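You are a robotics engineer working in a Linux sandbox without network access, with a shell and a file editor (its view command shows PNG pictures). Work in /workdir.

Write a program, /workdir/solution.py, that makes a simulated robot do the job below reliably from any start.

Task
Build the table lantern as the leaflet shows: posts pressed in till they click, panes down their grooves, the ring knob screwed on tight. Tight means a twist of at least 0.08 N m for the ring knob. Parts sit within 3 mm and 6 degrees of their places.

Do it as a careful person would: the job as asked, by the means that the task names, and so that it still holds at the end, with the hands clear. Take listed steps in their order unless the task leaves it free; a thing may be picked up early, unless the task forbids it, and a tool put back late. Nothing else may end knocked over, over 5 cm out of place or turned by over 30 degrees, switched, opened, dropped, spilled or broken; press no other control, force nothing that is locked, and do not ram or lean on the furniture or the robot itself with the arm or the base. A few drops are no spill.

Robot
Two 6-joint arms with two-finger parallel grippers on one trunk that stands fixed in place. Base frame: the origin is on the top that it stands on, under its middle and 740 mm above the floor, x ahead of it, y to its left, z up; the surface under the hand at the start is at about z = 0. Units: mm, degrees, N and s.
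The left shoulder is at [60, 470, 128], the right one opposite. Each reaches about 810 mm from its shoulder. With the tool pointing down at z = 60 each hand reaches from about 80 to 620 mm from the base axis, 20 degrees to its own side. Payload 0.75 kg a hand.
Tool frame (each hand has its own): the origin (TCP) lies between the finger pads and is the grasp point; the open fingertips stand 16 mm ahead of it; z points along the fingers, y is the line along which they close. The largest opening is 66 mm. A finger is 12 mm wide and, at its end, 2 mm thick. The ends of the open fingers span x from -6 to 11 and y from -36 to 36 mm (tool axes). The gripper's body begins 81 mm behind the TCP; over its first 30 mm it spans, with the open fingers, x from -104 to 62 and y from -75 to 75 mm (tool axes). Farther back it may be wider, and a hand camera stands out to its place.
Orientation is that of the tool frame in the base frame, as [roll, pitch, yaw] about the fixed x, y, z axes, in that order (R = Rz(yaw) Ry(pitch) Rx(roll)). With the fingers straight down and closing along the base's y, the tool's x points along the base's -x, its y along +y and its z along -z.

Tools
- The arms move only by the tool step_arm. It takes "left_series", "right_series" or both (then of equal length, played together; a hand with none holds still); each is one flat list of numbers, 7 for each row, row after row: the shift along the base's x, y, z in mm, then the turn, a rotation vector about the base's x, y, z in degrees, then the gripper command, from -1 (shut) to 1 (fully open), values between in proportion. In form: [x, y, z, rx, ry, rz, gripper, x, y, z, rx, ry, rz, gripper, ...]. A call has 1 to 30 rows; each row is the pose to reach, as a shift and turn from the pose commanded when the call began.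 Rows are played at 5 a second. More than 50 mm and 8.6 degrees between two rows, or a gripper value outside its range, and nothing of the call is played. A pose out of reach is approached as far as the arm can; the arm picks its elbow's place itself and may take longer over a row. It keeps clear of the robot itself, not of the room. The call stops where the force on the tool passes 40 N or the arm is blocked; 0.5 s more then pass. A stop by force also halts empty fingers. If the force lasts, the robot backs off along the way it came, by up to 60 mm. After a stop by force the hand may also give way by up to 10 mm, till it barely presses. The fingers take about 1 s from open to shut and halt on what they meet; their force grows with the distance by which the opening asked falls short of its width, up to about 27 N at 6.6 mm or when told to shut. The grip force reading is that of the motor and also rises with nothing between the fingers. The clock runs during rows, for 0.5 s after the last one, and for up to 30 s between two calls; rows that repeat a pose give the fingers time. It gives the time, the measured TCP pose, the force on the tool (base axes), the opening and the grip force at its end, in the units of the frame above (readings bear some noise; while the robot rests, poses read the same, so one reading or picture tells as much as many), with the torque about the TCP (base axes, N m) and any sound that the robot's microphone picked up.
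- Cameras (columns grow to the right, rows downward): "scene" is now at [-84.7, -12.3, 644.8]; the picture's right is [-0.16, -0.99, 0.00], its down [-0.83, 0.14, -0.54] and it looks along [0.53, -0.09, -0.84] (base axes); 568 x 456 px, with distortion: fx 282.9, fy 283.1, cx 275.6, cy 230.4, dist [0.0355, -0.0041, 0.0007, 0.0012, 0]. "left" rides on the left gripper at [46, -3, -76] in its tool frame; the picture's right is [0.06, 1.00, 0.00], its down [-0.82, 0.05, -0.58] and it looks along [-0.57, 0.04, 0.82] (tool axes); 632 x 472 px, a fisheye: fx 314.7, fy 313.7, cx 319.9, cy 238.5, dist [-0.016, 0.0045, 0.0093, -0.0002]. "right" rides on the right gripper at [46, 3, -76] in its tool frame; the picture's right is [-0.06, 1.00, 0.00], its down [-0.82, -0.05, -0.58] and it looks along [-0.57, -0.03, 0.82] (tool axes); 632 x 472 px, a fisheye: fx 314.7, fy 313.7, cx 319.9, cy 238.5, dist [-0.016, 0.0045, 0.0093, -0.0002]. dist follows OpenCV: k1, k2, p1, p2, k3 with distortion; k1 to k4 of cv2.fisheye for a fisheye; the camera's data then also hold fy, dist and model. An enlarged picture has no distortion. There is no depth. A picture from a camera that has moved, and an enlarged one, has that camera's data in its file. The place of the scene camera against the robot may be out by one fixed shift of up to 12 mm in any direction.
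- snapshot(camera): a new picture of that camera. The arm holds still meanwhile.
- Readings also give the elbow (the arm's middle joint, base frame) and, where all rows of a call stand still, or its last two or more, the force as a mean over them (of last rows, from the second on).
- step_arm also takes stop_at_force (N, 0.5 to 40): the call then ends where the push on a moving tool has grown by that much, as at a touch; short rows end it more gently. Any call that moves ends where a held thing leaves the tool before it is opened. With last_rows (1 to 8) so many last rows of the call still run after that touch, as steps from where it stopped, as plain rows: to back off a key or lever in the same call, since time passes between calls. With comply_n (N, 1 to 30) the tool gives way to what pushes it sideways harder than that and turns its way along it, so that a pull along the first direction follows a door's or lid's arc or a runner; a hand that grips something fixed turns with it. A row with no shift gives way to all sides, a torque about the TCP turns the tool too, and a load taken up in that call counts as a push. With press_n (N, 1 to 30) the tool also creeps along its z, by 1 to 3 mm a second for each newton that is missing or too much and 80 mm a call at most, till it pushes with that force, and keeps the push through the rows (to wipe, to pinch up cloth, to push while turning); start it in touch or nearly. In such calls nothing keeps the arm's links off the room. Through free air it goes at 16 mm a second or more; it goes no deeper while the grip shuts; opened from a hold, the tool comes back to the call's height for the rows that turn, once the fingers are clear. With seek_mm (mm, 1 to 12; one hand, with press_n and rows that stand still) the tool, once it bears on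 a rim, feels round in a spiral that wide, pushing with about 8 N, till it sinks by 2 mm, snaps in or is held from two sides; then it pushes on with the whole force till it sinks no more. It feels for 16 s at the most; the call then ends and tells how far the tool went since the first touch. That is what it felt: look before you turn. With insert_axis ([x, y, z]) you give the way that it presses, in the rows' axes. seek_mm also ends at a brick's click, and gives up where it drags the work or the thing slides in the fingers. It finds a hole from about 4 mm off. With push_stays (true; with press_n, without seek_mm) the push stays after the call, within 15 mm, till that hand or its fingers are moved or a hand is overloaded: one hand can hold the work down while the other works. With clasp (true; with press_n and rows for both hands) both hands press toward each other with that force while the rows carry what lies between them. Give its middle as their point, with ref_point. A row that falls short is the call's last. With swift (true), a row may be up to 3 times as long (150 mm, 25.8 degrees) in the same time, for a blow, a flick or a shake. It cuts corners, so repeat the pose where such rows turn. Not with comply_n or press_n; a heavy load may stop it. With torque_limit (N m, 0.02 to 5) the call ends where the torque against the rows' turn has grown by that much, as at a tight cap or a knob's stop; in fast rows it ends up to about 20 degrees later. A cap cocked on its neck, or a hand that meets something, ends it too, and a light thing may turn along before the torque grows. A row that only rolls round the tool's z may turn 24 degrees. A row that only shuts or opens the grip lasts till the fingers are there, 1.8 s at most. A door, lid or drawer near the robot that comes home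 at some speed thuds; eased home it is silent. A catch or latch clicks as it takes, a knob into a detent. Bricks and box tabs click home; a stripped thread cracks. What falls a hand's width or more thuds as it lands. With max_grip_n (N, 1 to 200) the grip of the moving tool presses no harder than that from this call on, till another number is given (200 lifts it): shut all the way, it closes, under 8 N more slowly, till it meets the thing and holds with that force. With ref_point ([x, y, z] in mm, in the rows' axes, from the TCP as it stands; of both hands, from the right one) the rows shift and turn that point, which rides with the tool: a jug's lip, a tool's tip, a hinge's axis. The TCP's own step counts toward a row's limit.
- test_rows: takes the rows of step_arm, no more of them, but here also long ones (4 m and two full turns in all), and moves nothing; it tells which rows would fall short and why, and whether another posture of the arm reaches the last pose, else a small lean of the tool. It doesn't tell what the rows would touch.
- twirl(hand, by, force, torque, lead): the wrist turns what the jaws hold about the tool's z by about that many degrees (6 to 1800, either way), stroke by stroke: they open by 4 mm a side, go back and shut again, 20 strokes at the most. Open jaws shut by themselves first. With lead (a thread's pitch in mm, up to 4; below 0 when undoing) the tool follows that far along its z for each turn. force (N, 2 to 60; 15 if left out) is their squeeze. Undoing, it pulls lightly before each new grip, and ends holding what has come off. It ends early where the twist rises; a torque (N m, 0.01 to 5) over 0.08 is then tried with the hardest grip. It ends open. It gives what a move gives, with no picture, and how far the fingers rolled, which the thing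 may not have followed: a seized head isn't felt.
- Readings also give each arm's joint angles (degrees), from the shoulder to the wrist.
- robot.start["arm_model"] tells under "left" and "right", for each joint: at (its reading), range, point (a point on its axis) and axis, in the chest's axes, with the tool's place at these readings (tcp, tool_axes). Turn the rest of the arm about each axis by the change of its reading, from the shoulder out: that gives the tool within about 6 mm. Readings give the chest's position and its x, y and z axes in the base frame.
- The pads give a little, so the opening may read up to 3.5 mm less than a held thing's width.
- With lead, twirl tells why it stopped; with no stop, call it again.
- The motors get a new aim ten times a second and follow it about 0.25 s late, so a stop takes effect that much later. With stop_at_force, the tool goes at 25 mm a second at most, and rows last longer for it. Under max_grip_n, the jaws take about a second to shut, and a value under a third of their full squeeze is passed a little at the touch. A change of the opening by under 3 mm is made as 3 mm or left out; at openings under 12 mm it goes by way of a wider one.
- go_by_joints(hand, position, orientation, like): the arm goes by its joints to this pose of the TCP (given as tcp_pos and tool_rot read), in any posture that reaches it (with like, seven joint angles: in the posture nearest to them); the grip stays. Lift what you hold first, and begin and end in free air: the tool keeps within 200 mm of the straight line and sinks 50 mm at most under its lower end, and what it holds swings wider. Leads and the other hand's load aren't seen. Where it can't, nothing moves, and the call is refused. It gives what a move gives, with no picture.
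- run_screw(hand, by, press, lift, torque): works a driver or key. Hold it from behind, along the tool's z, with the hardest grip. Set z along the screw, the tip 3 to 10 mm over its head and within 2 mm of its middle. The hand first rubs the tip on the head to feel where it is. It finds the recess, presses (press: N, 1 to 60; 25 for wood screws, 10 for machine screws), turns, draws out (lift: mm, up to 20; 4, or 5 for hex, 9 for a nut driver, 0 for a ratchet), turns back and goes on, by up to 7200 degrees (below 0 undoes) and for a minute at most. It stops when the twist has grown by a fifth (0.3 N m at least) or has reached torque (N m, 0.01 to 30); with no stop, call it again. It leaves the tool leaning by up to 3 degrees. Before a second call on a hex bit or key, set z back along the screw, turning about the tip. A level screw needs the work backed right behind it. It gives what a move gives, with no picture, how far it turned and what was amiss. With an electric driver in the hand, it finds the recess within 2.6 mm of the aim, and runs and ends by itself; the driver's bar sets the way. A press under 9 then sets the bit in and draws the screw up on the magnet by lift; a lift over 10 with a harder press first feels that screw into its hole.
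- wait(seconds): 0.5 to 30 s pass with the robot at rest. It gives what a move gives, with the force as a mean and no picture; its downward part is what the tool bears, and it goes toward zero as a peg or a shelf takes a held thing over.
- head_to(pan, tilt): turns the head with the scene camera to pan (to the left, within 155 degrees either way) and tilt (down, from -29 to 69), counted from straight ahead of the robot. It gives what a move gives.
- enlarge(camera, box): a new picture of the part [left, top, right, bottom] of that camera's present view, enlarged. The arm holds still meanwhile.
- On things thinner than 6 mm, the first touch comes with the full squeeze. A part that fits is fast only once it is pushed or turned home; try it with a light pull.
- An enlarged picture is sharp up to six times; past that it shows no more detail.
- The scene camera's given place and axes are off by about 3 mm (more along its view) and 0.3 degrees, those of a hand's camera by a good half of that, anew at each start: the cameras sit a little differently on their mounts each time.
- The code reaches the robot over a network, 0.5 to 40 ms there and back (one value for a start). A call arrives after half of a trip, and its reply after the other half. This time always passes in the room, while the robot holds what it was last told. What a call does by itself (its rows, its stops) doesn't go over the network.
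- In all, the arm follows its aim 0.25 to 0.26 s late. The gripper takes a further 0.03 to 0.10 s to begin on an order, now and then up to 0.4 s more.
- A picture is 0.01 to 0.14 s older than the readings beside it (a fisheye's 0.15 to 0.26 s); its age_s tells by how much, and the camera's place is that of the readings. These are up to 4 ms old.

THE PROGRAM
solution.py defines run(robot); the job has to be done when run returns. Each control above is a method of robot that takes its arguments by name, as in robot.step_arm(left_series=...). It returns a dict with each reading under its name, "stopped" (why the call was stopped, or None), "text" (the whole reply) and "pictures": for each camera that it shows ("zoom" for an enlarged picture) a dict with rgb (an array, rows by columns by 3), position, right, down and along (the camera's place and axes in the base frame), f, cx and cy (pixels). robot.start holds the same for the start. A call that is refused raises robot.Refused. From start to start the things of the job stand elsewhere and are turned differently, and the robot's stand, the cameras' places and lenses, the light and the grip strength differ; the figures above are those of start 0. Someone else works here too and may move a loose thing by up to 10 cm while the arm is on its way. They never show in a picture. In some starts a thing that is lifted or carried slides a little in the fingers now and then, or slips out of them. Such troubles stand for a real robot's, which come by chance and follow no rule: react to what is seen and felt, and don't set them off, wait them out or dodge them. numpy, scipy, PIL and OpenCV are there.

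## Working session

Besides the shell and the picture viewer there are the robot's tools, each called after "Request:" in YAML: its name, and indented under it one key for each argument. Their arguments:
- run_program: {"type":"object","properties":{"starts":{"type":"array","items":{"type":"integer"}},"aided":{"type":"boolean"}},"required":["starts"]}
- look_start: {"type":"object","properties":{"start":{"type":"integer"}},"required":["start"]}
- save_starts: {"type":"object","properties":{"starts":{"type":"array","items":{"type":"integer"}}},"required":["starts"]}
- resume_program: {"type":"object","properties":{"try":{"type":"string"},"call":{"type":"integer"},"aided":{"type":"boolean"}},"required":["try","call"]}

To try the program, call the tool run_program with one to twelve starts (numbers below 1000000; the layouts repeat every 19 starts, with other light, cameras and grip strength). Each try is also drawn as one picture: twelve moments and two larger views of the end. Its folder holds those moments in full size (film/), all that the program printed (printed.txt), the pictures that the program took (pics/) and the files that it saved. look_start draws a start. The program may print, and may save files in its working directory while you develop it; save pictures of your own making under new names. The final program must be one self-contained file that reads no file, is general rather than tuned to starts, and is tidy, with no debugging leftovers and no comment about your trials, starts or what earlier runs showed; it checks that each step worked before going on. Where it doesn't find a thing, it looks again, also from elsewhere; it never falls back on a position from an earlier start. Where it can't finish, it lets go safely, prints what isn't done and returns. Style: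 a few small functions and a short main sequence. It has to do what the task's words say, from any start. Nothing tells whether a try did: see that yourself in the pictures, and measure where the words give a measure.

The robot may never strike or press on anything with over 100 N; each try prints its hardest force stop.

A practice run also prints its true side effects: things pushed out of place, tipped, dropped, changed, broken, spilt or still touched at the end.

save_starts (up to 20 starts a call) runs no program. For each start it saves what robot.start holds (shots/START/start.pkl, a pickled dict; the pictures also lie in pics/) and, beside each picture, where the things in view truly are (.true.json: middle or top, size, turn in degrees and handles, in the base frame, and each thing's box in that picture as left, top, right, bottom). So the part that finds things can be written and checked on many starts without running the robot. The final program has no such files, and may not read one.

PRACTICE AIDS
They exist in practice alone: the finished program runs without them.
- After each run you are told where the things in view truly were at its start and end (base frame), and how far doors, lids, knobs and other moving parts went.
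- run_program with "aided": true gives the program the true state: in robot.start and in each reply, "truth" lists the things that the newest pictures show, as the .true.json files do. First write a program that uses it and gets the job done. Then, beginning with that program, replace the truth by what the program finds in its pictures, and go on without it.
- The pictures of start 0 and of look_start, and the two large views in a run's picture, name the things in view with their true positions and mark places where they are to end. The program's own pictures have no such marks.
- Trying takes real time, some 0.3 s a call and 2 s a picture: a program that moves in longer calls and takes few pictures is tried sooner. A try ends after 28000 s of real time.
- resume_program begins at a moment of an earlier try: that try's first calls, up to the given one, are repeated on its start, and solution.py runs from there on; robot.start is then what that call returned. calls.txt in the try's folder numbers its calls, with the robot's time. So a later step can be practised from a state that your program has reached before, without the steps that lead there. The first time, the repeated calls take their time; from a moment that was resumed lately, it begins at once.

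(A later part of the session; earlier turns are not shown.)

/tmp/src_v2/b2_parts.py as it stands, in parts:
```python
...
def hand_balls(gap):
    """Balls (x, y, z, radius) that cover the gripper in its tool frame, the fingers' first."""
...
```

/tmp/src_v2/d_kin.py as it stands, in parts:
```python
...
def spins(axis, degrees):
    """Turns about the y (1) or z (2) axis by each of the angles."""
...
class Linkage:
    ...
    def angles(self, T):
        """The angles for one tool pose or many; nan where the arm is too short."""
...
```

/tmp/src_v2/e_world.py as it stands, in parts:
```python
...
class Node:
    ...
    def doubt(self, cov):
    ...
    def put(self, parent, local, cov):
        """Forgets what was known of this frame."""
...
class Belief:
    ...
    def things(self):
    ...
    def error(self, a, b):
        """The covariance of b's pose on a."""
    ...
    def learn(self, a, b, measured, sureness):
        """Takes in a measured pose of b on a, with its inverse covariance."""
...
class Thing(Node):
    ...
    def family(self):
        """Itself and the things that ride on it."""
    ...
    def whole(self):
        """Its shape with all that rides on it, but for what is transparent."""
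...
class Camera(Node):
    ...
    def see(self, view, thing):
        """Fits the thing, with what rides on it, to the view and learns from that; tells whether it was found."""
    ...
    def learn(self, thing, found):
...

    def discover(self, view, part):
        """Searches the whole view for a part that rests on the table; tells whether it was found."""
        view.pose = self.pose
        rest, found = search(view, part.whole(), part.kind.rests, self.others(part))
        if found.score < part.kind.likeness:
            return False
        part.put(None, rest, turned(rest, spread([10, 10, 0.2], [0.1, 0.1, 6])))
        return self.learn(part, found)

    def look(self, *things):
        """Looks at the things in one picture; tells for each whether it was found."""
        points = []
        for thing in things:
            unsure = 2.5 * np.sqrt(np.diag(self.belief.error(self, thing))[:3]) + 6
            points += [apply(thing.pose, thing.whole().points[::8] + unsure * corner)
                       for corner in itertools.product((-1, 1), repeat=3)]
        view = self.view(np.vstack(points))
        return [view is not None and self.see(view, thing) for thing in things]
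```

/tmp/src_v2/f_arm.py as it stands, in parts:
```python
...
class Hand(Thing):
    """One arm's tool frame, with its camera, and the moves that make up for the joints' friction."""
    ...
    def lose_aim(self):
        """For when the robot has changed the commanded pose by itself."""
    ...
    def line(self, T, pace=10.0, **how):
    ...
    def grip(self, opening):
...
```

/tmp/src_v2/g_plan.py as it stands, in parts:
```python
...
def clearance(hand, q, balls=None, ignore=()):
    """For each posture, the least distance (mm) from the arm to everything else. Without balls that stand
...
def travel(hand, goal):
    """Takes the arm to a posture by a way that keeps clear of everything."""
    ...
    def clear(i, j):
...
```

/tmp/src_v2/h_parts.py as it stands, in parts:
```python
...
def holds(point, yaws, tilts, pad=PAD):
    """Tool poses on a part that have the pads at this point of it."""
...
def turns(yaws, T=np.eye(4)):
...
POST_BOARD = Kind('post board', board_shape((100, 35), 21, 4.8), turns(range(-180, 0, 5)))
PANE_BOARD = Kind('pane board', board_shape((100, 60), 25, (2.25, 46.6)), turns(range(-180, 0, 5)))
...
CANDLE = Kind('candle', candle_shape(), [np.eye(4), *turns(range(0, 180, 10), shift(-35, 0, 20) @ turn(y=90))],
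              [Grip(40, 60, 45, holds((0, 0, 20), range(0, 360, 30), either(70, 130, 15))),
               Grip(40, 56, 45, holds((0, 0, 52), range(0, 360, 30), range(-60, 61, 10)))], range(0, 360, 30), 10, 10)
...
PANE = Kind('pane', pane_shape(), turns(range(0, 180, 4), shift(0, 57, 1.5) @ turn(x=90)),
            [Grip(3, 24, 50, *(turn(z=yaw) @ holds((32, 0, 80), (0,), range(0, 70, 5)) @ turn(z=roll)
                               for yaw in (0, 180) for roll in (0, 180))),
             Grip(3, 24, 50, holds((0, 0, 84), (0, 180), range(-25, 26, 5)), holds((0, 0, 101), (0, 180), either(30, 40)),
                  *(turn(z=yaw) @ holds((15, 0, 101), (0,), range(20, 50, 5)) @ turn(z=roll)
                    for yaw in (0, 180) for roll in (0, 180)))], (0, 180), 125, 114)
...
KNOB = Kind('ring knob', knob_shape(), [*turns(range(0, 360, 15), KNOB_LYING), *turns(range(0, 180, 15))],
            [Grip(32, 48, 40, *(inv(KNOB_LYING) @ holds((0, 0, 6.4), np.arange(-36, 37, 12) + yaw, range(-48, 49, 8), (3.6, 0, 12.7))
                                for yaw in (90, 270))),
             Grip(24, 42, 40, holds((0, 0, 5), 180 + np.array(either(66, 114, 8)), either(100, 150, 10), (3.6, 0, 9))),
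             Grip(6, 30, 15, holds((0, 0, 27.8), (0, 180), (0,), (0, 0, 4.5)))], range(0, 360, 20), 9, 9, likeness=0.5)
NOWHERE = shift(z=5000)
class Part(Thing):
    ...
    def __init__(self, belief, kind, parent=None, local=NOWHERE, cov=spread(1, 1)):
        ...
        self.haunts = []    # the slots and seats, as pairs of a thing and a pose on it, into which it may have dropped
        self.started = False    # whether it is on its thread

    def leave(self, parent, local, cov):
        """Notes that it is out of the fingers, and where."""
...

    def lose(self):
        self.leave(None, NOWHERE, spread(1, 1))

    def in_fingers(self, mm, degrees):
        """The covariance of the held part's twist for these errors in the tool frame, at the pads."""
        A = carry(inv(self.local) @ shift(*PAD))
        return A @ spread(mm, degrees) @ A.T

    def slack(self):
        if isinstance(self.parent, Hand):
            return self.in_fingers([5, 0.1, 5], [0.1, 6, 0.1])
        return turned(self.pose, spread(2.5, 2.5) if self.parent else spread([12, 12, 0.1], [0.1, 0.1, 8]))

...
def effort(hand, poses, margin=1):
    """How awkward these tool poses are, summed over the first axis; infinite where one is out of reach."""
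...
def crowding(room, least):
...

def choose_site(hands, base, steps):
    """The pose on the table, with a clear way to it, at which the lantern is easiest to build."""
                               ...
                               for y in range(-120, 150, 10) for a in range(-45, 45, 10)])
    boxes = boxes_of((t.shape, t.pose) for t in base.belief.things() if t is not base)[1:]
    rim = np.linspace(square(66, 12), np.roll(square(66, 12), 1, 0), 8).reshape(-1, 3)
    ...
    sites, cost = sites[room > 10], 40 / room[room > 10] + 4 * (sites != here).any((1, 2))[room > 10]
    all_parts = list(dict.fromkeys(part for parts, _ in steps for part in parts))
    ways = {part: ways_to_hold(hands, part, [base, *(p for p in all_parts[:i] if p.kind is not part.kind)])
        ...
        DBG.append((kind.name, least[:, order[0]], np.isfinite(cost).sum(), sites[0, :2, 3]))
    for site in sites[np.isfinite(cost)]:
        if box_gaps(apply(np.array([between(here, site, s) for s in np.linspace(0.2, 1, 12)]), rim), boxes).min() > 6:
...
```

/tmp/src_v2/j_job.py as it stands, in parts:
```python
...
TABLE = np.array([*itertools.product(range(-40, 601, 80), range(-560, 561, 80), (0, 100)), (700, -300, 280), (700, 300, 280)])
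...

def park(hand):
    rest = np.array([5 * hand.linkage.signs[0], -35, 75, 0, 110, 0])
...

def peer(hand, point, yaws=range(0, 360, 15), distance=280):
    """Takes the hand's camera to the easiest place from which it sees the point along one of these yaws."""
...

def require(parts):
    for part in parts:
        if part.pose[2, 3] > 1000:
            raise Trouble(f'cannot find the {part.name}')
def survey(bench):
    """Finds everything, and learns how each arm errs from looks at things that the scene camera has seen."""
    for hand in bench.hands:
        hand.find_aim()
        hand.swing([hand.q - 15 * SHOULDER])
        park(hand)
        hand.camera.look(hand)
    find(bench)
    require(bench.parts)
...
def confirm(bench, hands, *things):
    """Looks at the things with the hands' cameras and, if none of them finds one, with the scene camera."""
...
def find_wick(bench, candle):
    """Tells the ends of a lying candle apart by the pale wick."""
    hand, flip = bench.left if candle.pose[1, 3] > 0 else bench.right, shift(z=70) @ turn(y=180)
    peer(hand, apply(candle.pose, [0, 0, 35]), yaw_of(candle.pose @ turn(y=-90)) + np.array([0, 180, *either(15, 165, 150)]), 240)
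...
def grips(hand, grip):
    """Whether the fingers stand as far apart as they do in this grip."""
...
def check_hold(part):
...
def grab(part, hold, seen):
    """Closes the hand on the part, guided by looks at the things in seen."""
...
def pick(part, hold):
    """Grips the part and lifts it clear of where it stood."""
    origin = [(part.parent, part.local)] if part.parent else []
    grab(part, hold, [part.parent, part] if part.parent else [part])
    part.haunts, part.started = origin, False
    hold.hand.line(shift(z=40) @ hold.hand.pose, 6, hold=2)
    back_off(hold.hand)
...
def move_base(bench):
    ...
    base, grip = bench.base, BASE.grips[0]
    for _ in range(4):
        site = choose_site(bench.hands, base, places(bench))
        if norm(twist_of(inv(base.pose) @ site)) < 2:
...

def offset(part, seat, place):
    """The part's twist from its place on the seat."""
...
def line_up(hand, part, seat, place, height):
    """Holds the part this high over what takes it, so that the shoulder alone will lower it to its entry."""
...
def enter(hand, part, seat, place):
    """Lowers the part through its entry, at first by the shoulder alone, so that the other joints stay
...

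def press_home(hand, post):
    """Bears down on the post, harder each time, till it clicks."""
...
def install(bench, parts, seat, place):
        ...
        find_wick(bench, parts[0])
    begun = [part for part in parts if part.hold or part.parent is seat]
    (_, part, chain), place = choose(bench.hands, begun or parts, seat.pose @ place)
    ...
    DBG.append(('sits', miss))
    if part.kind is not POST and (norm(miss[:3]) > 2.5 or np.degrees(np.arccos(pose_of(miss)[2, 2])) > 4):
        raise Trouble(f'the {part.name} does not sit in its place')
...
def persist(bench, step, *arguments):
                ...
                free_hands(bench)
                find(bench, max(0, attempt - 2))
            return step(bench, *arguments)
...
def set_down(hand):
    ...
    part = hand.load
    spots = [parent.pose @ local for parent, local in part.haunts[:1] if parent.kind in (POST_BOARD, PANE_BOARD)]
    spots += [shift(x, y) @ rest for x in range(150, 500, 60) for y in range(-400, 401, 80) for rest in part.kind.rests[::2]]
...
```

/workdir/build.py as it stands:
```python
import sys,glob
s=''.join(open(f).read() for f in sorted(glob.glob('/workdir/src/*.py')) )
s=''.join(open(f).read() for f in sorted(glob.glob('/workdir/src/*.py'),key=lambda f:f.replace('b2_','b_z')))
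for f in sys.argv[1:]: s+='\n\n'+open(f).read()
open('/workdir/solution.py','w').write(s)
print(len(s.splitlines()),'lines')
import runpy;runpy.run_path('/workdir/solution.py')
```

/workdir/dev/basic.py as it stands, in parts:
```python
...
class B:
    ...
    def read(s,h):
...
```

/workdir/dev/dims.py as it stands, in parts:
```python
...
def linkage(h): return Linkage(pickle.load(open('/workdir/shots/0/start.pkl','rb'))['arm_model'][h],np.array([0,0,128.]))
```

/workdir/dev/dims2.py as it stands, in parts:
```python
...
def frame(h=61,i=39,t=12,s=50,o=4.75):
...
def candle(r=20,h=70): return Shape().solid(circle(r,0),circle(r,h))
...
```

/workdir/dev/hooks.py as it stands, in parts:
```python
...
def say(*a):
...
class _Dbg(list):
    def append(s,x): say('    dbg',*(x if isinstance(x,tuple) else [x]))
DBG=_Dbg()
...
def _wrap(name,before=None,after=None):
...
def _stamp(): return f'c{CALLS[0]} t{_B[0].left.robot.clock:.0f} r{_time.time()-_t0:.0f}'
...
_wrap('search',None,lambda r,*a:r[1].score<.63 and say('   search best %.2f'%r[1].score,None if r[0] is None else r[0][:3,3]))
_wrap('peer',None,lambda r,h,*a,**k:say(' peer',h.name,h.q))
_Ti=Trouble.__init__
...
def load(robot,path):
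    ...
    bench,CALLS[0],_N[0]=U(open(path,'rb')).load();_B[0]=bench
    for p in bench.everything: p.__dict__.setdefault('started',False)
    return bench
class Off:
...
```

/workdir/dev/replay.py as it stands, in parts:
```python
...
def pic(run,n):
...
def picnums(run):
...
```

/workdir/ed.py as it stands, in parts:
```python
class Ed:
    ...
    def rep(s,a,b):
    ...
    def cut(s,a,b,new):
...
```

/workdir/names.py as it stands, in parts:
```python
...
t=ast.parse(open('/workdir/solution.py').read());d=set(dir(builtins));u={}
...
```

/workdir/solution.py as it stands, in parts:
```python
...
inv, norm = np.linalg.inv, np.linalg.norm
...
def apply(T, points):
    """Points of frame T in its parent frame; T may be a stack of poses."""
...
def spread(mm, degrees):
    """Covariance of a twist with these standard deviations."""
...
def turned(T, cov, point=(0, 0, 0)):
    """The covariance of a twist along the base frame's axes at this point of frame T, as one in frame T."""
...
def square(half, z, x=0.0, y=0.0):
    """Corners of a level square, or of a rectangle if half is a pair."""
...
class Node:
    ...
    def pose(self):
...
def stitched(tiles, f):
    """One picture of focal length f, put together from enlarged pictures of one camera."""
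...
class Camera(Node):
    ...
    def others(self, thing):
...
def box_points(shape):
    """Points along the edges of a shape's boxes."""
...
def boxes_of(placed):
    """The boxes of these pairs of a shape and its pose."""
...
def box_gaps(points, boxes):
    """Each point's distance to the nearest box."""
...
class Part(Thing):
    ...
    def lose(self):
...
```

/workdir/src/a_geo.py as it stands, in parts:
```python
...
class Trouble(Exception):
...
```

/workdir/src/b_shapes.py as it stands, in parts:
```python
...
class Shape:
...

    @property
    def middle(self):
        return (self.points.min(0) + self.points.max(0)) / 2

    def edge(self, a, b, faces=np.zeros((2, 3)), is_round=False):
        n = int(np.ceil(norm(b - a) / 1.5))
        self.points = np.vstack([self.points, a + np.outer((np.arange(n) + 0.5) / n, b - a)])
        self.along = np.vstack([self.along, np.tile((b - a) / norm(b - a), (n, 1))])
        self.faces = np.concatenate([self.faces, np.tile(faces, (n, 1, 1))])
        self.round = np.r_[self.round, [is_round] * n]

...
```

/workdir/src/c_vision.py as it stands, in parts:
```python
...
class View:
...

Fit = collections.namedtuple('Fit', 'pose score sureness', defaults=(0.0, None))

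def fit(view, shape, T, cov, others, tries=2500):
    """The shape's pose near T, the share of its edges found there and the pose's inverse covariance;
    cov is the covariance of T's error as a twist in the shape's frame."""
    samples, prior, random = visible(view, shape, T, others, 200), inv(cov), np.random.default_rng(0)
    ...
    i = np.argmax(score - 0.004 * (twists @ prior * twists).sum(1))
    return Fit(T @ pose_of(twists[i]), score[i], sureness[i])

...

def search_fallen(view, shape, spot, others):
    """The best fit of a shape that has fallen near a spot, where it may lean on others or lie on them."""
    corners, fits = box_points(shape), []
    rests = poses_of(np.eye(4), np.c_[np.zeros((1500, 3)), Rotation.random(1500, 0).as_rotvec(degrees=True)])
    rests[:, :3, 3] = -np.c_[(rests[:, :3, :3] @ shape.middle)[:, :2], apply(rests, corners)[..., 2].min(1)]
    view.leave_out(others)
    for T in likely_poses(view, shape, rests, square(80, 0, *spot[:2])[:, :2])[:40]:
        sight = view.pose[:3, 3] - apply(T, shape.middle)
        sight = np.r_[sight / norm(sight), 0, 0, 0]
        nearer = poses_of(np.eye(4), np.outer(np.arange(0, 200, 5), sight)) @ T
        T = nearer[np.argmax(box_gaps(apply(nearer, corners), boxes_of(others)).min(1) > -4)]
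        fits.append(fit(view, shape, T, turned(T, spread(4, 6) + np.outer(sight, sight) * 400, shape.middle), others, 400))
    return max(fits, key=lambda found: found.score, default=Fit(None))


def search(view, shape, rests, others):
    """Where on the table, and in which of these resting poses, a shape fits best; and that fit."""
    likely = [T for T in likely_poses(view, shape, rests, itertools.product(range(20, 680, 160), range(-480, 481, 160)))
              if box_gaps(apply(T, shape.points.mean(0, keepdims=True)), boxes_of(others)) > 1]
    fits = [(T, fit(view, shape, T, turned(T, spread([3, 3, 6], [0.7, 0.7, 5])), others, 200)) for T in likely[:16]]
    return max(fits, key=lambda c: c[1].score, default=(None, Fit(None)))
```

```bash
cd /workdir; cat dev/replay.py; cat dev/x11.py; cat lg.py; cat ed.py; cat dev/site.py
```

```text
import json
def pic(run,n):
    d=json.load(open(f'/workdir/runs/{run}/pics/{n:03d}_zoom.json'));d=dict(d);d['rgb']=cv2.imread(f'/workdir/runs/{run}/pics/{n:03d}_zoom.png')[:,:,::-1].copy()
    for k,v in (('f','fx'),('position','pos')):
        if k not in d: d[k]=d[v]
    return d
def hview(hand,d):
    T=camera_pose(d)@inv(hand.mount)
    r=hand.linkage.angles(T)
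    hand.track(T,r);hand.track(T,hand.joints.reading)
    return View(d,hand.camera.pose)
def overlay(view,things,box,k=3):
    x0,y0,x1,y1=box
    im=cv2.resize(((view.rgb[y0:y1,x0:x1,::-1]/255.)**.7*255).astype(np.uint8),None,fx=k,fy=k,interpolation=cv2.INTER_CUBIC)
    for shape,T,c in things:
        s=visible(view,shape,T,(),3000)
        for p in (view.project(apply(T,s[0]))-[x0,y0]+.5)*k-.5: cv2.circle(im,tuple(np.rint(p).astype(int)),1,c,-1)
    return im
GLASS=Shape().solid(square((45.5,1.5),0),square((45.5,1.5),114))
import glob,re
def picnums(run):
    calls=[int(l.split()[0]) for l in open(f'/workdir/runs/{run}/calls.txt') if ' enlarge' in l]
    pics=sorted(int(f.split('/')[-1][:-9]) for f in glob.glob(f'/workdir/runs/{run}/pics/*_zoom.png'))
    return dict(zip(calls,pics))
def tr(robot,name):
    return [(t['centre'],t['yaw'],t['tilt']) for t in robot.truth or [] if name in t['name'] and (t['centre'][1]>345 or 'board' in t['name'])]
def snap(robot,tag,cams=('left',)):
    for c in cams: cv2.imwrite(f'{tag}_{c}.jpg',robot.snapshot(camera=c)['pictures'][c]['rgb'][:,:,::-1])
    say(tag,tr(robot,'pane'),_ft(_B[0].left),_B[0].left.gap)
def run(robot):
  robot=Counted(robot)
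  try:
    import glob
    b=load(robot,glob.glob('/workdir/runs/034_start1/state_y_*')[0]);part=[p for p in b.panes if p.parent is None][0]
    scoop_test(robot,b,part)
  except Exception: say(_tb.format_exc())
def scoop_test(robot,b,part):
    hand=b.left;board=b.pane_board;L=91;gap=30;s=-1
    def tool(r,th,al,dz=0,p=0): return F@shift(p,0,dz)@turn(y=th)@shift(-r)@turn(y=-th-al)@turn(z=-90*s)@turn(y=180)@shift(-3.65,s*gap/2,-15.7)
    hand.opening=gap;tip=(3.65,-s*gap/2,15.7)
    def rep(tag): say(apply(inv(F)@hand.pose,tip));snap(robot,name+tag)
    for name,al0,push in (('a',8,20),):
        F=max([board.pose@turn(z=a)@shift(-100) for a in (0,180)],key=lambda T:T[1,3])
        F=F@shift(y=apply(inv(F)@part.pose,[0,0,57])[1]);r0=-apply(inv(F)@part.pose,[0,0,57])[0]+45.5+8
        travel(hand,hand.angles(tool(r0,0,al0,40)));hand.camera.look(part,board)
        hand.line(tool(r0,0,al0,6),5);hand.settle(tool(r0,0,al0,6),tip)
        hand.line(tool(r0,0,al0,-.5),2,free=False);hand.line(tool(L,0,al0,-.5,6),2,free=False);rep('0')
        for t0,t1 in ((0,64),(64,80),(80,96),(96,104)):
            hand.follow(hand.angles(np.array([tool(L-np.interp(t,[50,65],[0,3]),t,np.interp(t,[60,100],[al0,0]),0,6+np.interp(t,[0,50],[0,push])) for t in np.arange(t0+8,t1+1,8)])),1,False);rep(str(t1))
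        hand.line(shift(z=12)@hand.pose,2,free=False);rep('up')
        hand.line(shift(z=60)@hand.pose);rep('off')
        hand.camera.look(board,part)
#!/usr/bin/env python3
"""lg.py RUN [from_step [to_step]] [-a]: compact log"""
import sys,re,glob
a=[x for x in sys.argv[1:] if x[0]!='-'];full='-a' in sys.argv;brief='-b' in sys.argv
d=a[0] if '/' in a[0] else sorted(glob.glob('/workdir/runs/*'+a[0]) or glob.glob('/workdir/runs/*'+a[0]+'*'))[-1]
lo,hi=(list(map(int,a[1:]))+[-1,99][len(a)-1:])[:2];step=-1
for l in open(d+'/log.txt'):
    l=l.rstrip()
    m=re.match(r'== (\d+|base)',l)
    if m: step=0 if m[1]=='base' else int(m[1])
    if not lo<=step<=hi: continue
    if not full:
        m=re.match(r'  \[(\d+) c\d+\] \S+>[a-z ]+ ([\d./]+) n\d+ .*chi(\d+)',l)
        if m and 'NO' not in l and float(m[2].split('/')[-1])>(.52 if brief else .6) and int(m[3])<(60 if brief else 30): continue
        if 'hidden' in l or l.startswith((' peer',' put_in')) or ('dbg' in l and step==0): continue
        if brief and l.startswith((' hover',' grabbed',' lifted',' down','   ~~ [\'heard: snap')) or brief and l.startswith(' enter True'): continue
        l=l.split(' sd[')[0]+(' NO' if l.endswith('NO') else '') if ' sd[' in l else l
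    print(re.sub(r' +',' ',l).replace('[ ','[').replace('. ',' ')[:210])
class Ed:
    def __init__(s,p): s.p='/workdir/'+p;s.s=open(s.p).read()
    def __enter__(s): return s
    def __exit__(s,e,*a):
        if not e: open(s.p,'w').write(s.s)
    def rep(s,a,b):
        assert a in s.s,a
        s.s=s.s.replace(a,b)
    def cut(s,a,b,new):
        i=s.s.index(a);j=s.s.index(b,i) if b else len(s.s);s.s=s.s[:i]+new+s.s[j:]
exec(open('/workdir/solution.py').read())
import warnings;warnings.simplefilter('ignore')
if not _os.environ.get('V'): say=lambda *a:None
for n in map(int,_sys.argv[1:]):
    t0=t1=_time.time();b=offline(n);here=b.base.pose;out=[]
    try:
        S=choose_site(b.hands,b.base,places(b));b.base.local=S;t1=_time.time()
        for parts,place in places(b):
            w,pl=choose(b.hands,parts,S@place);out.append('%s%.1f'%(''.join(h.hand.name[0] for h in w.holds),w.cost+effort(w.holds[-1].hand,leaving(w.part.kind,pl@w.holds[-1].pose))))
            w.part.put(b.base,inv(S)@pl,spread(1,1));parts.remove(w.part)
    except Trouble as e: out.append(str(e));S=b.base.pose
    print(n,S[:2,3],(S-here)[:2,3],twist_of(S@inv(here))[5].round(),*out,'%.0fs %.0fs'%(t1-t0,_time.time()-t1),flush=True)
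```

```bash
cd /workdir; for f in $(grep -l "held thing left" runs/*/log.txt); do echo "## $f"; grep -n -B7 -A14 "held thing left" $f | cut -c1-190 | grep -v "^\S*  \[.*chi[0-9] " ; done | head -90; ls -d runs/02[0-9]* | wc -l
```

```text
## runs/026_start5/log.txt
365-== 11 roof c353 t648 r1077
366- way 1.5 [('right', [-1.0, 0.0, 66.0, 0.0, 155.0, 0.0])]
369- grabbed gap 33.4 hold err [-1.6  0.   1.7 -0.   0.  -0. ] grip 32.9
370- lifted 33.4 [-0.1, -0.6, -4.0] [0.04, -0.06, -0.01] c363 t671 r1103
371- put_in c363 t671 r1103
372:   !! step_arm stopped in row 4 (right hand): the held thing left the tool; the commanded pose is now the measured one []
373: TROUBLE the right arm was stopped in row 4 (right hand): the held thing left the tool; the commanded pose is now the measured one c364
374-END c364 t674 r1107
## runs/028_start14/log.txt
451-  [218 c488] scene>post board 0.86 n375 d[-0.8 -0.6 -0.6 -0.  -0.   0.1] chi13 sd[0.4 0.3 0.9 0.1 0.1 0.1]
456- found base[274 -25   0] post b[172 111   0] pane b[422 260   0] roof[ 370 -396    0] top fr[ 377 -179    0] ring k[  46 -128   14]
457-== 9 pane c488 t900 r1725
458:   !! step_arm stopped in row 24 (left hand): the held thing left the tool; the commanded pose is now the measured one []
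459-   ~~ ['heard: thud']
460: TROUBLE the left arm was stopped in row 24 (left hand): the held thing left the tool; the commanded pose is now the measured one c489
461- FREE [('left', 0.0, array([225.3, 454.8, 465.5]))] c489 t910 r1734
462- peer right [  -5.1  -19.4  102.5    8.8  100.4 -109.1]
464-  [224 c495] right>base 0.62/0.61 n744 d[ 4.1  3.4 -2.3  0.1 -0.4 -0.3] chi14 sd[0.6 0.9 1.  0.2 0.2 0.2]
467-  [227 c495] right>roof 0.86 n614 d[ 1.1 -3.6  3.6 -0.2 -0.3  0.2] chi32 sd[0.4 0.3 0.8 0.1 0.2 0.2]
470-  [--- c495] right>pane hidden
471-  [--- c495] right>pane hidden
472-  [230 c495] right>pane 0.43/0.44 n102 d[-1.6  5.9 -1.  -2.  -0.3 -4. ] chi52 sd[1.1 1.1 1.1 1.  1.  1. ] NO
473-  [231 c495] right>pane 0.43/0.44 n102 d[-1.6  5.9 -1.  -2.  -0.3 -4. ] chi52 sd[1.1 1.1 1.1 1.  1.  1. ] NO
474-   search best 0.00 None
## runs/028_start7/log.txt
327-== 10 top frame c316 t649 r1311
328- way 2.0 [('right', [4.0, -50.0, 18.0, 0.0, 180.0, -0.0])]
331- grabbed gap 21.7 hold err [ 1.8  0.   1.5 -0.   0.2 -0. ] grip 25.1
332- lifted 21.7 [-0.6, 1.5, -3.7] [0.04, -0.14, 0.02] c325 t674 r1339
333- put_in c325 t674 r1339
334:   !! step_arm stopped in row 4 (right hand): the held thing left the tool; the commanded pose is now the measured one []
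335: TROUBLE the right arm was stopped in row 4 (right hand): the held thing left the tool; the commanded pose is now the measured one c326
336- FREE [('right', 0.0, array([ 261.2, -153.2,  116. ]))] c326 t683 r1358
339-  [160 c338] scene>post board 0.87 n389 d[-0.9 -0.5 -1.1 -0.   0.  -0.1] chi12 sd[0.4 0.4 1.  0.1 0.1 0.1]
342-  [--- c338] scene>top frame hidden
343-  [163 c338] scene>top frame 0.35/0.31 n479 d[3.5 0.  1.5 0.8 0.  0.6] chi14 sd[1.1 1.  1.2 1.  1.  1. ] NO
346- found base[271  43   0] post b[123 174   0] pane b[392 219   0] roof[ 450 -326    0] top fr[ 229 -162    0] ring k[  22 -248   14]
347-== 10 top frame c338 t690 r1383
348- way 2.1 [('right', [4.0, -50.0, 18.0, 0.0, 180.0, -0.0])]
## runs/028_start9/log.txt
158- grabbed gap 15.4 hold err [-0.2 -0.   1.4  0.  -0.3  0. ] grip 22.8
159- lifted 15.4 [-0.2, -0.5, -1.9] [0.01, -0.02, 0.03] c154 t304 r730
160- put_in c154 t304 r730
161:   !! step_arm stopped in row 11 (left hand): the held thing left the tool; the commanded pose is now the measured one []
162: TROUBLE the left arm was stopped in row 11 (left hand): the held thing left the tool; the commanded pose is now the measured one c155
163- FREE [('left', 0.0, array([328.5,  34.2, 161.9]))] c155 t309 r738
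164-  [076 c170] scene>leaflet 0.83 n403 d[ 0.1  0.9 -1.7 -0.7  0.2  0.2] chi15 sd[0.4 0.9 0.6 0.2 0.2 0.3]
171-  [--- c170] scene>post hidden
174-  [085 c170] scene>post 0.79 n156 d[-4.5  1.3 -3.5 -4.7 -0.1  0. ] chi47 sd[0.7 1.3 2.  0.9 0.2 0.2]
175- found base[283 -36   0] post b[180 172   0] pane b[416 152   0] roof[ 449 -257    0] top fr[ 294 -208    0] ring k[ 162 -213   14] post[352 -16   8]
176-== 4 post c170 t317 r789
38
```

```bash
cd /workdir; rm -rf /tmp/src_v3; cp -r src /tmp/src_v3; cat > /tmp/e1.py <<'EOF'
import sys;sys.path.insert(0,'/workdir')
from ed import Ed
with Ed('src/c_vision.py') as e:
    e.rep("""Fit = collections.namedtuple('Fit', 'pose score sureness', defaults=(0.0, None))""","""Fit = collections.namedtuple('Fit', 'pose score sureness count', defaults=(0.0, None, 0))""")
    e.rep("""    \"\"\"The shape's pose near T, the share of its edges found there and the pose's inverse covariance;
    cov is the covariance of T's error as a twist in the shape's frame.\"\"\"""","""    \"\"\"The shape's pose near T, the share of its edges found there, the pose's inverse covariance and the number
    of edge points in view; cov is the covariance of T's error as a twist in the shape's frame.\"\"\"""")
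    e.rep("score[i], sureness[i])","score[i], sureness[i], len(samples[0]))")
    e.cut("def search_fallen","def search(",'''def search_fallen(view, shape, spot, others):
    """Poses of a shape that has fallen near a spot, where it may lean on others or lie on them; the likeliest first."""
    corners, boxes, fits = box_points(shape), boxes_of(others), []
    rests = poses_of(np.eye(4), np.c_[np.zeros((1500, 3)), Rotation.random(1500, 0).as_rotvec(degrees=True)])
    rests[:, :3, 3] = -np.c_[(rests[:, :3, :3] @ shape.middle)[:, :2], apply(rests, corners)[..., 2].min(1)]
    for T in likely_poses(view, shape, rests, square(80, 0, *spot[:2])[:, :2])[:40]:
        for _ in range(2):
            sight = view.pose[:3, 3] - apply(T, shape.middle)
            sight = np.r_[sight / norm(sight), 0, 0, 0]
            nearer = poses_of(np.eye(4), np.outer(np.arange(0, 200, 3), sight)) @ T
            T = nearer[np.argmax(box_gaps(apply(nearer, corners), boxes).min(1) > -3)]
            T, score, _, count = fit(view, shape, T, turned(T, spread(4, 6) + np.outer(sight, sight) * 200, shape.middle), others, 400)
            if score < 0.35:
                break
        if score > 0.4 and box_gaps(apply(T, corners), boxes).min() > -7:
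            fits.append((count * (score - 0.35), T))
    return [T for _, T in sorted(fits, key=lambda c: -c[0])]


''')
EOF
python3 /tmp/e1.py; python3 build.py dev/hooks.py dev/replay.py; cat > /tmp/t1.py <<'EOF'
exec(open('/workdir/solution.py').read())
run_='028_start9';P=picnums(run_)
b0=load(Off(9),f'runs/{run_}/state_free_c155.pkl');spot=apply(b0.left.load.pose,POST.shape.middle)
b=load(Off(9),f'runs/{run_}/state_04_c170.pkl')
part=[p for p in b.posts if p.parent is None][0];part.lose()
view=View(stitched([pic(run_,P[c]) for c in range(159,171)],850),b.scene.pose);n0=len(view.edges)
shape=part.shape;others=b.scene.others(part);corners=box_points(shape);boxes=boxes_of(others)
view.leave_out(others);t=_time.time()
r,f=search(view,shape,POST.rests,others);print('flat',apply(f.pose,shape.middle),f.score,f.count,_time.time()-t)
L=search_fallen(view,shape,spot,others);print(_time.time()-t)
for T in L:
    print(apply(T,shape.middle),(T[:3,2]*100).round(),box_gaps(apply(T,corners),boxes).min().round())
EOF
export OMP_NUM_THREADS=1 OPENBLAS_NUM_THREADS=1; python3 /tmp/t1.py
```

```text
1810 lines
flat [348.4  39.6   6.4] 0.6655746422403496 157 10.582249402999878
42.7639217376709
[329.1  45.8  33. ] [   7. -100.    0.] 1.0
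[326.3  45.6  37. ] [ 13. -99.  -8.] 0.0
[315.8  33.7  53.5] [-34.  86.  39.] -2.0
[306.7  34.2  69.2] [-33.  86.  38.] 14.0
[309.5  47.7  64.4] [ 33. -86. -39.] 7.0
[301.5  36.3  76.4] [ 43. -71. -56.] 9.0
[311.1  56.6  57.7] [ 52. -49. -70.] -6.0
[295.4  41.3  84.6] [ 49. -59. -64.] 12.0
[299.9  31.7  67.9] [ 39.  67. -63.] 7.0
[302.8  33.   67.9] [-49.  57.  66.] -6.0
[289.5  39.8  93.4] [ 54. -46. -71.] 17.0
[298.7  28.9  69.7] [ 50. -56. -66.] -4.0
[305.8  60.   66.2] [ 55. -33. -77.] 2.0
[313.8  19.9  53.2] [ 53.  32. -78.] -6.0
[485.2 145.8  36. ] [ 92.  12. -36.] -0.0
[459.7 141.1  50.8] [ 78.  16. -61.] -1.0
```

```bash
cd /workdir; cat > /tmp/e2.py <<'EOF'
import sys;sys.path.insert(0,'/workdir')
from ed import Ed
with Ed('src/c_vision.py') as e:
    e.rep('''    """Poses of a shape that has fallen near a spot, where it may lean on others or lie on them; the likeliest first."""''','''    """Fits of a shape that has fallen near a spot, where it may lean on others or lie on them."""''')
    e.cut("            T, score, _, count = fit(","def search(",'''            found = fit(view, shape, T, turned(T, spread(4, 6) + np.outer(sight, sight) * 200, shape.middle), others, 400)
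            T = found.pose
            if found.score < 0.35:
                break
        if box_gaps(apply(T, corners), boxes).min() > -7:
            fits.append(found)
    return fits


''')
with Ed('src/e_world.py') as e:
    e.cut("    def discover(self","    def look(",'''    def discover(self, view, part):
        """Searches the whole view for a part that rests on the table; tells whether it was found."""
        view.pose = self.pose
        rest, found = search(view, part.whole(), part.rests(), self.others(part))
        if found.score < part.kind.likeness:
            return False
        part.put(None, rest, turned(rest, spread([10, 10, 0.2], [0.1, 0.1, 6])))
        return self.learn(part, found)

    def guesses(self, view, part):
        """The few likeliest poses of a fallen part, each with its covariance."""
        others = self.others(part)
        view.leave_out(others)
        rest, flat = search(view, part.shape, part.rests(), others)
        ranked = [(found, 1, found.pose, spread(6, 6)) for found in search_fallen(view, part.shape, part.fell, others)]
        ranked.append((flat, 1.25, rest, spread([7, 7, 0.2], [0.1, 0.1, 5])))
        guesses = []
        for found, weight, T, cov in sorted(ranked, key=lambda c: c[1] * c[0].count * (0.35 - c[0].score)):
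            corners = apply(T, box_points(part.shape)) if found.score > 0.42 else None
            if corners is not None and all(cdist(corners, apply(U, box_points(part.shape))).min(1).max() > 20 for U, _ in guesses):
                guesses.append((T, turned(T, cov, part.shape.middle)))
        return guesses[:3]

    def view_of(self, *things):
        """An enlarged picture of where the things may be."""
        points = []
        for thing in things:
            unsure = 2.5 * np.sqrt(np.diag(self.belief.error(self, thing))[:3]) + 6
            points += [apply(thing.pose, thing.whole().points[::8] + unsure * corner)
                       for corner in itertools.product((-1, 1), repeat=3)]
        return self.view(np.vstack(points))

''')
    e.cut("        points = []\n        for thing in things:\n            unsure = 2.5 * np.sqrt(np.diag(self.belief.error(self, thing))[:3]) + 6\n            points += [apply(thing.pose, thing.whole().points[::8] + unsure * corner)\n                       for corner in itertools.product((-1, 1), repeat=3)]\n        view = self","        return [view is not None","        view = self.view_of(*things)\n")
with Ed('src/h_parts.py') as e:
    e.rep("""        self.started = False    # whether it is on its thread
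""","""        self.fell = None    # where it was last, while it is lost
        self.started = False    # whether it is on its thread
""")
    e.rep("""    def lose(self):
        self.leave(None, NOWHERE, spread(1, 1))
""","""    def lose(self):
        self.fell = apply(self.pose, self.shape.middle) if self.fell is None else self.fell
        self.leave(None, NOWHERE, spread(1, 1))

    def rests(self):
        \"\"\"The poses in which it may rest on the table; with things on it, it has turned by little.\"\"\"
        if len(self.family()) > 1 and self.local is not NOWHERE:
            return turns(yaw_of(self.pose) + np.arange(-44, 45, 4))
        return self.kind.rests
""")
    e.rep("""        return turned(self.pose, spread(2.5, 2.5) if self.parent else spread([12, 12, 0.1], [0.1, 0.1, 8]))""",
"""        if self.parent is None and not self.haunts:
            return turned(self.pose, spread([12, 12, 0.1], [0.1, 0.1, 8]))
        return turned(self.pose, spread(2.5, 2.5) if self.parent else spread(6, 6), self.shape.middle)""")
    e.cut("    boxes = boxes_of((t.shape, t.pose) for t in base","    all_parts =","""    room, passable = way_room(base, sites)
    room[0], passable[0] = max(room[0], 11), True
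    fine = passable & (room > 10)
    sites, cost = sites[fine], 40 / room[fine] + 4 * np.flatnonzero(fine).astype(bool)
""")
    e.cut("    for site in sites[np.isfinite(cost)]:",None,"""    if not np.isfinite(cost).any():
        raise Trouble('there is no place for the lantern that the hands reach')
    return sites[0]
""")
    e.rep("def choose_site(",'''def way_room(part, goals):
    """For a part that slides on the table to each of these poses: the room round it there, and whether the way is clear."""
    boxes = boxes_of((t.shape, t.pose) for t in part.belief.things() if t not in part.family())[1:]
    rim = apply(part.pose, box_points(part.shape)) - part.pose[:3, 3]
    rim = rim[rim[:, 2] < rim[:, 2].min() + 3] + [0, 0, 2]
    yaws = Rotation.from_matrix(goals[:, :3, :3] @ part.pose[:3, :3].T).as_rotvec(degrees=True)[:, 2]
    rooms = [box_gaps(apply(spins(2, share * yaws), rim) + (part.pose + share * (goals - part.pose))[:, None, :3, 3], boxes).min(1)
             for share in np.linspace(0, 1, 13)]
    return rooms[-1], np.min(rooms, 0) > np.minimum(6, rooms[0] - 0.5)


def choose_site(''')
with Ed('src/j_job.py') as e:
    e.cut("def peer(","def require(",'''def peer(hand, point, yaws=range(0, 360, 15), distance=280, past=()):
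    """Takes the hand's camera to the easiest place from which it sees the point along one of these yaws,
    if it can, past these boxes."""
    for farther in (0, 70, 140):
        poses = holds(point, yaws, range(-40, 11, 10), apply(hand.camera.local, [0, 0, distance + farther]))
        cost = effort(hand, poses[None])
        cost[cost < np.inf] += 25 * crowding(clearance(hand, hand.angles(poses[cost < np.inf]), hand_balls(66)), 35)
        cost += (40 - box_gaps(np.linspace(point, (poses @ hand.camera.local)[:, :3, 3], 12)[2:], past).min(0)).clip(0) / 6
        if cost.min() < np.inf:
            hand.opening = 66
            return travel(hand, hand.angles(poses[cost.argmin()]))
    raise Trouble(f'the {hand.name} hand has no place to look from')


def views(bench, points, spot=None):
    """Each camera in turn, with its view of these points: the scene camera, then those of the empty hands."""
    yield bench.scene, bench.scene.view(points, 850)
    for hand in bench.hands:
        with contextlib.suppress(Trouble):
            if not hand.load:
                peer(hand, hand.linkage.shoulder * [4, 0.4, 0] if spot is None else spot * [1, 1, 0], distance=420)
                view = hand.camera.view(points, 500)
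                park(hand)
                yield hand.camera, view


def inspect(bench, part):
    """Tells by close looks whether a fallen part is where it is thought to be, and which way round a post is."""
    middle = apply(part.pose, part.shape.middle)
    for hand in sorted(bench.hands, key=lambda hand: norm(hand.linkage.shoulder - middle)):
        with contextlib.suppress(Trouble):
            peer(hand, middle, distance=230, past=boxes_of(hand.camera.others(part)))
            view, others = hand.camera.view_of(part), hand.camera.others(part)
            if part.parent is None:
                view.leave_out(others)
            if hand.camera.see(view, part):
                if part.kind is POST and part.parent is None:
                    ends = [fit(view, part.shape, part.pose @ T, spread([0.5, 0.5, 4], 0.5), others) for T in (np.eye(4), upended(part))]
                    DBG.append(('ends', ends[0].score, ends[1].score))
                    if ends[1].score > ends[0].score:
                        part.put(None, ends[1].pose, spread(1.5, 1))
                return True
            park(hand)
    return False


def retrieve(bench, part):
    """Finds a part that has fallen: in a slot or seat beneath where it was last, or wherever it has come to rest."""
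    part.lose()
    haunts = [(parent, local, spread(1, 1)) for parent, local in part.haunts
              if parent and norm(apply(parent.pose @ local, part.shape.middle)[:2] - part.fell[:2]) < 45]
    lying = ((None, *guess) for camera, view in views(bench, TABLE, part.fell) for guess in camera.guesses(view, part))
    for guess in itertools.chain(haunts, lying):
        part.put(*guess)
        if inspect(bench, part):
            part.fell = None
            return
        part.lose()


def find(bench):
    """Looks for all that stands loose or is being worked on: where it should be, then all over the table."""
    parts = [part for part in bench.everything if (part.parent is None or part.haunts) and not part.hold]
    for camera, view in views(bench, TABLE):
        parts = [part for part in parts if not (camera.see(view, part) or not part.haunts and camera.discover(view, part))]
        if all(part.haunts for part in parts):
            break
    for part in parts:
        if part.haunts and (part.fell is not None or not inspect(bench, part)):
            retrieve(bench, part)


''')
    e.rep("""    hand, flip = bench.left if candle.pose[1, 3] > 0 else bench.right, shift(z=70) @ turn(y=180)""","""    hand, flip = bench.left if candle.pose[1, 3] > 0 else bench.right, upended(candle)""")
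    e.rep("def inspect(",'''def upended(part):
    """The turn that swaps a part's ends."""
    return shift(*2 * part.shape.middle) @ turn(y=180)


def inspect(''')
    e.rep("""    origin = [(part.parent, part.local)] if part.parent else []
    grab(part, hold, [part.parent, part] if part.parent else [part])
    part.haunts, part.started = origin, False
""","""    part.haunts.append((part.parent, part.local))
    grab(part, hold, [part.parent, part] if part.parent else [part])
    part.started = False
""")
    e.cut("    for _ in range(4):\n        part.doubt(part.in_fingers([1.5, 0.2","def press_home",'''    for nudge in NUDGES:
        aim = place @ shift(*nudge)
        part.doubt(part.in_fingers([1.5, 0.1, 1.5], [0.2, 1.5, 0.2]))
        confirm(bench, [hand, hand.other], seat, part)
        line_up(hand, part, seat, aim, 5)
        for camera in (hand.camera, hand.other.camera):
            camera.look(seat, part)
        line_up(hand, part, seat, aim, 4)
        hand.heard = ''
        if enter(hand, part, seat, aim):
            break
        hand.line(seat.pose @ place @ shift(z=kind.clear + 7) @ inv(part.local), 5)
        check_hold(part)
    else:
        raise Trouble(f'the {part.name} does not enter')
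    for z in [z for z in (80, 40, -2) if z < kind.entry and kind is not KNOB]:
        hand.line(seat.pose @ aim @ shift(z=z) @ inv(part.local), 4, free=False)
        if offset(part, seat, place)[2] > z + 7:
            raise Trouble(f'the {part.name} sticks')


''')
    e.rep("def offset(","NUDGES = (0, 0), (0, 0), (0, 2), (0, -2), (2, 0), (-2, 0)    # mm beside its place at which a part is tried\n\n\ndef offset(")
    e.rep("begun = [part for part in parts if part.hold or part.parent is seat]","begun = [part for part in parts if part.haunts]")
    e.rep("norm(miss[:3]) > 2.5 or","norm(miss[:3]) > (3 if part.kind is PANE else 2.5) or")
    e.rep("""    for hand in bench.hands:
        if hand.load and not grips(""","""    for hand in bench.hands:
        if hand.load:
            hand.grip(0)
        if hand.load and not grips(""")
    e.rep("find(bench, max(0, attempt - 2))","find(bench)")
    e.rep("if parent.kind in (POST_BOARD, PANE_BOARD)]","if parent and parent.kind in (POST_BOARD, PANE_BOARD)]")
with Ed('dev/hooks.py') as e:
    e.rep("p.__dict__.setdefault('started',False)","p.__dict__.setdefault('started',False);p.__dict__.setdefault('fell',None)")
    e.rep("_wrap('peer',","_wrap('inspect',lambda b,p:say(' inspect',p.name,p.parent and p.parent.name,apply(p.pose,p.shape.middle),p.pose[:3,2]*100,'truth',[(t['centre'],t['yaw'],t['tilt']) for t in getattr(b.left.robot,'truth',None) or [] if p.name in t['name'] and norm(np.subtract(t['centre'],apply(p.pose,p.shape.middle)))<45]),lambda r,b,p:say(' inspected',r,apply(p.pose,p.shape.middle),p.pose[:3,2]*100,_stamp()))\n_wrap('peer',")
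EOF
python3 /tmp/e2.py; python3 build.py dev/hooks.py; python3 names.py
```

```text
1867 lines
undefined {}
unused ['offline', 'persistent_id', 'persistent_load']
```

```bash
cd /workdir; cat > /tmp/e3.py <<'EOF'
import sys;sys.path.insert(0,'/workdir')
from ed import Ed
with Ed('src/h_parts.py') as e:
    e.rep("self.fell = None    # where it was last, while it is lost","self.fell = None    # where it was last before it fell, if it has")
    e.rep("self.fell = apply(self.pose, self.shape.middle) if self.fell is None else self.fell","self.fell = self.fell if self.lost else apply(self.pose, self.shape.middle)")
    e.rep("    def leave(self, parent",'''    @property
    def lost(self):
        return self.pose[2, 3] > 1000

    @property
    def squarely(self):
        """Whether it stands or lies on the table as it would if somebody had put it there."""
        return self.parent is None and self.fell is None

    def leave(self, parent''')
    e.rep("and self.local is not NOWHERE:","and not self.lost:")
    e.rep("if self.parent is None and not self.haunts:","if self.squarely:")
with Ed('src/j_job.py') as e:
    e.cut("def views(","def upended(",'''def views(bench, spot=None, first=0):
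    """The scene camera and the cameras of the empty hands in turn, each with its view of the table."""
    for hand in np.roll([None, *sorted(bench.hands, key=lambda hand: 0 if spot is None else norm(hand.linkage.shoulder - spot))], -first):
        with contextlib.suppress(Trouble):
            park(*bench.hands)
            if hand and not hand.load:
                peer(hand, hand.linkage.shoulder * [4, 0.4, 0] if spot is None else spot * [1, 1, 0], distance=480)
                yield hand.camera, hand.camera.view(TABLE, 500)
        if not hand:
            yield bench.scene, bench.scene.view(TABLE, 850)


''')
    e.cut("def park(","def peer(",'''def park(*hands):
    for hand in hands:
        rest = np.array([5 * hand.linkage.signs[0], -35, 75, 0, 110, 0])
        if np.abs(hand.q - rest).max() > 5:
            travel(hand, rest)


''')
    e.cut("    lying = ((None","def require(",'''    lying = ((None, *guess) for camera, view in views(bench, part.fell) for guess in camera.guesses(view, part))
    for guess in itertools.chain(haunts, lying):
        part.put(*guess)
        if inspect(bench, part):
            return
        part.put(None, NOWHERE, spread(1, 1))


def find(bench, first=0):
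    """Looks for all that stands loose or is being worked on: where it should be, then all over the table."""
    parts = [part for part in bench.everything if (part.parent is None or part.haunts) and not part.hold]
    for camera, view in views(bench, None, first):
        parts = [part for part in parts if not (camera.see(view, part) or part.squarely and camera.discover(view, part))]
        if not any(part.squarely for part in parts):
            break
    for part in parts:
        if part.haunts and (part.lost or not inspect(bench, part)):
            retrieve(bench, part)
    park(*bench.hands)


''')
    e.rep("        if part.pose[2, 3] > 1000:","        if part.lost:")
    e.rep("find(bench)\n            return step","find(bench, max(0, attempt - 2))\n            return step")
    e.rep("    for hand in bench.hands:\n        park(hand)\n    if parts[0].kind is CANDLE","    park(*bench.hands)\n    if parts[0].kind is CANDLE")
EOF
python3 /tmp/e3.py; cat > dev/torture.py <<'EOF'
# practice only: opens the fingers on the way, to rehearse finding a dropped part
DROPS=globals().get('DROPS',{1:1,2:1,3:1,4:1,5:1,10:1,11:1,12:1});_arm=[False];_rng=[None]
_play=Hand.play
def play(self,aims):
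    if _arm[0] and self.load and len(aims)>8 and self.load.hold and DROPS.get(_N[0],0)>0:
        if _rng[0] is None: _rng[0]=np.random.default_rng(int(abs(self.robot.start['left_tcp_pos'][0])*1000)+CALLS[0])
        DROPS[_N[0]]-=1;k=int(_rng[0].integers(3,len(aims)-2));_play(self,aims[:k]);self.opening=min(66,self.gap+25);_play(self,[aims[k]]*3);self.opening=0
        say(' DROP at row',k,'of',len(aims),apply(self.load.pose,self.load.shape.middle));self.lose_aim();raise Trouble('dropped for practice')
    _play(self,aims)
Hand.play=play
_travel=travel
def travel(hand,goal):
    _arm[0]=_sys._getframe(1).f_code.co_name in('put_in','hand_over')
    try: _travel(hand,goal)
    finally: _arm[0]=False
EOF
python3 build.py dev/hooks.py; python3 names.py; export OMP_NUM_THREADS=1 OPENBLAS_NUM_THREADS=1; (timeout 500 python3 dev/site.py 0 1 2 3 4 5 6 7 8 9 > /tmp/s1.txt 2>&1 &  timeout 500 python3 dev/site.py 10 11 12 13 14 15 16 17 18 > /tmp/s2.txt 2>&1; wait); cat /tmp/s1.txt /tmp/s2.txt
```

```text
1876 lines
undefined {}
unused ['offline', 'persistent_id', 'persistent_load']
0 [290.  60.] [-17.  96.] 5.0 r3.5 l2.3 l1.9 l1.8 l1.6 l1.8 l2.0 l2.4 l3.6 r4.3 r4.5 rl12.1 12s 8s
1 [260.  60.] [42. 46.] 35.0 r2.2 l2.8 l3.2 l2.6 l2.8 l1.6 l2.2 l2.7 l2.0 r4.5 r3.5 lrl25.3 7s 6s
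2 [250. 120.] [-35.  25.] -45.0 r5.5 l5.3 l7.4 l9.5 lrl22.9 l1.9 l1.6 l1.5 l1.9 l6.0 l3.4 rl11.3 7s 7s
3 [260.  60.] [48. 34.] 35.0 r3.0 l2.4 l2.3 l2.3 l3.2 l2.1 l2.6 l2.2 l1.5 r4.3 r3.2 rl11.4 7s 7s
4 [190. 100.] [33. 89.] -15.0 r4.9 l4.2 l5.2 l5.3 l5.9 l1.9 l4.0 l2.8 l2.0 r5.8 l6.0 lrl26.7 7s 6s
5 [305.  98.] [0. 0.] 0.0 r3.9 l2.0 l1.8 l1.7 l1.4 l1.7 l2.3 l1.9 l1.6 l5.4 r6.2 rl13.0 7s 8s
6 [260.  70.] [-42. -34.] -35.0 l2.9 l2.2 l1.9 l2.6 l1.5 l1.6 l2.1 l2.4 l2.0 r4.8 r3.8 rl11.4 7s 8s
7 [250.  50.] [-41.  35.] -5.0 r2.7 l2.7 l3.0 l4.3 l4.1 l1.7 l2.3 l3.0 l2.4 r3.7 r3.3 rl18.3 7s 6s
8 [260.  60.] [ 50. 103.] -45.0 r2.1 l2.5 l2.9 l4.9 l7.9 l2.4 l1.7 l2.1 l2.5 r4.9 r3.7 rl11.3 7s 8s
9 [260. -40.] [-97.   5.] 15.0 r3.4 r3.9 l4.5 l2.5 l2.6 lr10.9 l3.9 l3.2 l3.7 r2.9 r1.9 rlr22.0 7s 8s
10 [260. -30.] [45.  7.] -15.0 r2.7 l4.8 l5.1 l3.9 l3.4 l2.5 l3.2 lr10.6 l4.2 r3.4 r1.9 rlr21.2 10s 7s
11 [270.  80.] [-59. -17.] -45.0 r3.0 l3.9 l3.9 l4.5 l3.9 l2.1 l2.0 l1.6 l1.7 l4.2 r3.9 rl11.5 6s 7s
12 [250.  40.] [-119.   63.] -15.0 r2.1 l2.2 l2.7 l1.6 l1.9 l2.1 l1.9 l2.8 l4.0 r3.3 r3.0 rl12.0 9s 9s
13 [270.  60.] [-46.  50.] -5.0 r2.8 l2.5 l2.6 l3.9 l3.5 l2.3 l1.7 l2.1 l2.5 r4.9 r3.5 rl11.6 7s 7s
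14 [260. -20.] [-115.  -37.] -15.0 r1.6 l3.9 l3.7 l3.2 l4.0 l2.3 l2.8 lr10.8 l3.9 r3.1 r1.9 rlr24.3 8s 8s
15 [270.  60.] [-91.  10.] -5.0 r2.2 l2.4 l2.0 l2.5 l1.9 l1.7 l2.0 l2.5 l2.3 r4.1 r3.4 rl12.0 7s 7s
16 [260.  60.] [52. 11.] -45.0 r3.2 l2.3 l2.5 l2.0 l2.1 l2.7 l2.1 l1.7 l2.1 r4.9 r3.3 rl16.7 6s 7s
17 [240.  60.] [59. 25.] 25.0 r2.8 l2.6 l3.0 l2.8 l3.0 l2.0 l3.1 l3.1 l2.0 r3.7 r3.8 rl16.0 8s 7s
18 [250.  50.] [-37.  86.] 25.0 r8.5 l2.1 l2.6 l1.5 l2.0 l2.0 l1.9 l2.8 l3.4 r3.4 r3.0 rl13.9 8s 8s
```

```bash
cd /workdir; python3 - <<'EOF'
import sys;sys.path.insert(0,'/workdir')
from ed import Ed
with Ed('src/h_parts.py') as e: e.rep("range(-48, 49, 8), (3.6, 0, 12.7)","range(-56, 57, 8), (3.6, 0, 12.7)")
EOF
python3 build.py dev/hooks.py dev/torture.py
```

```text
1893 lines
```

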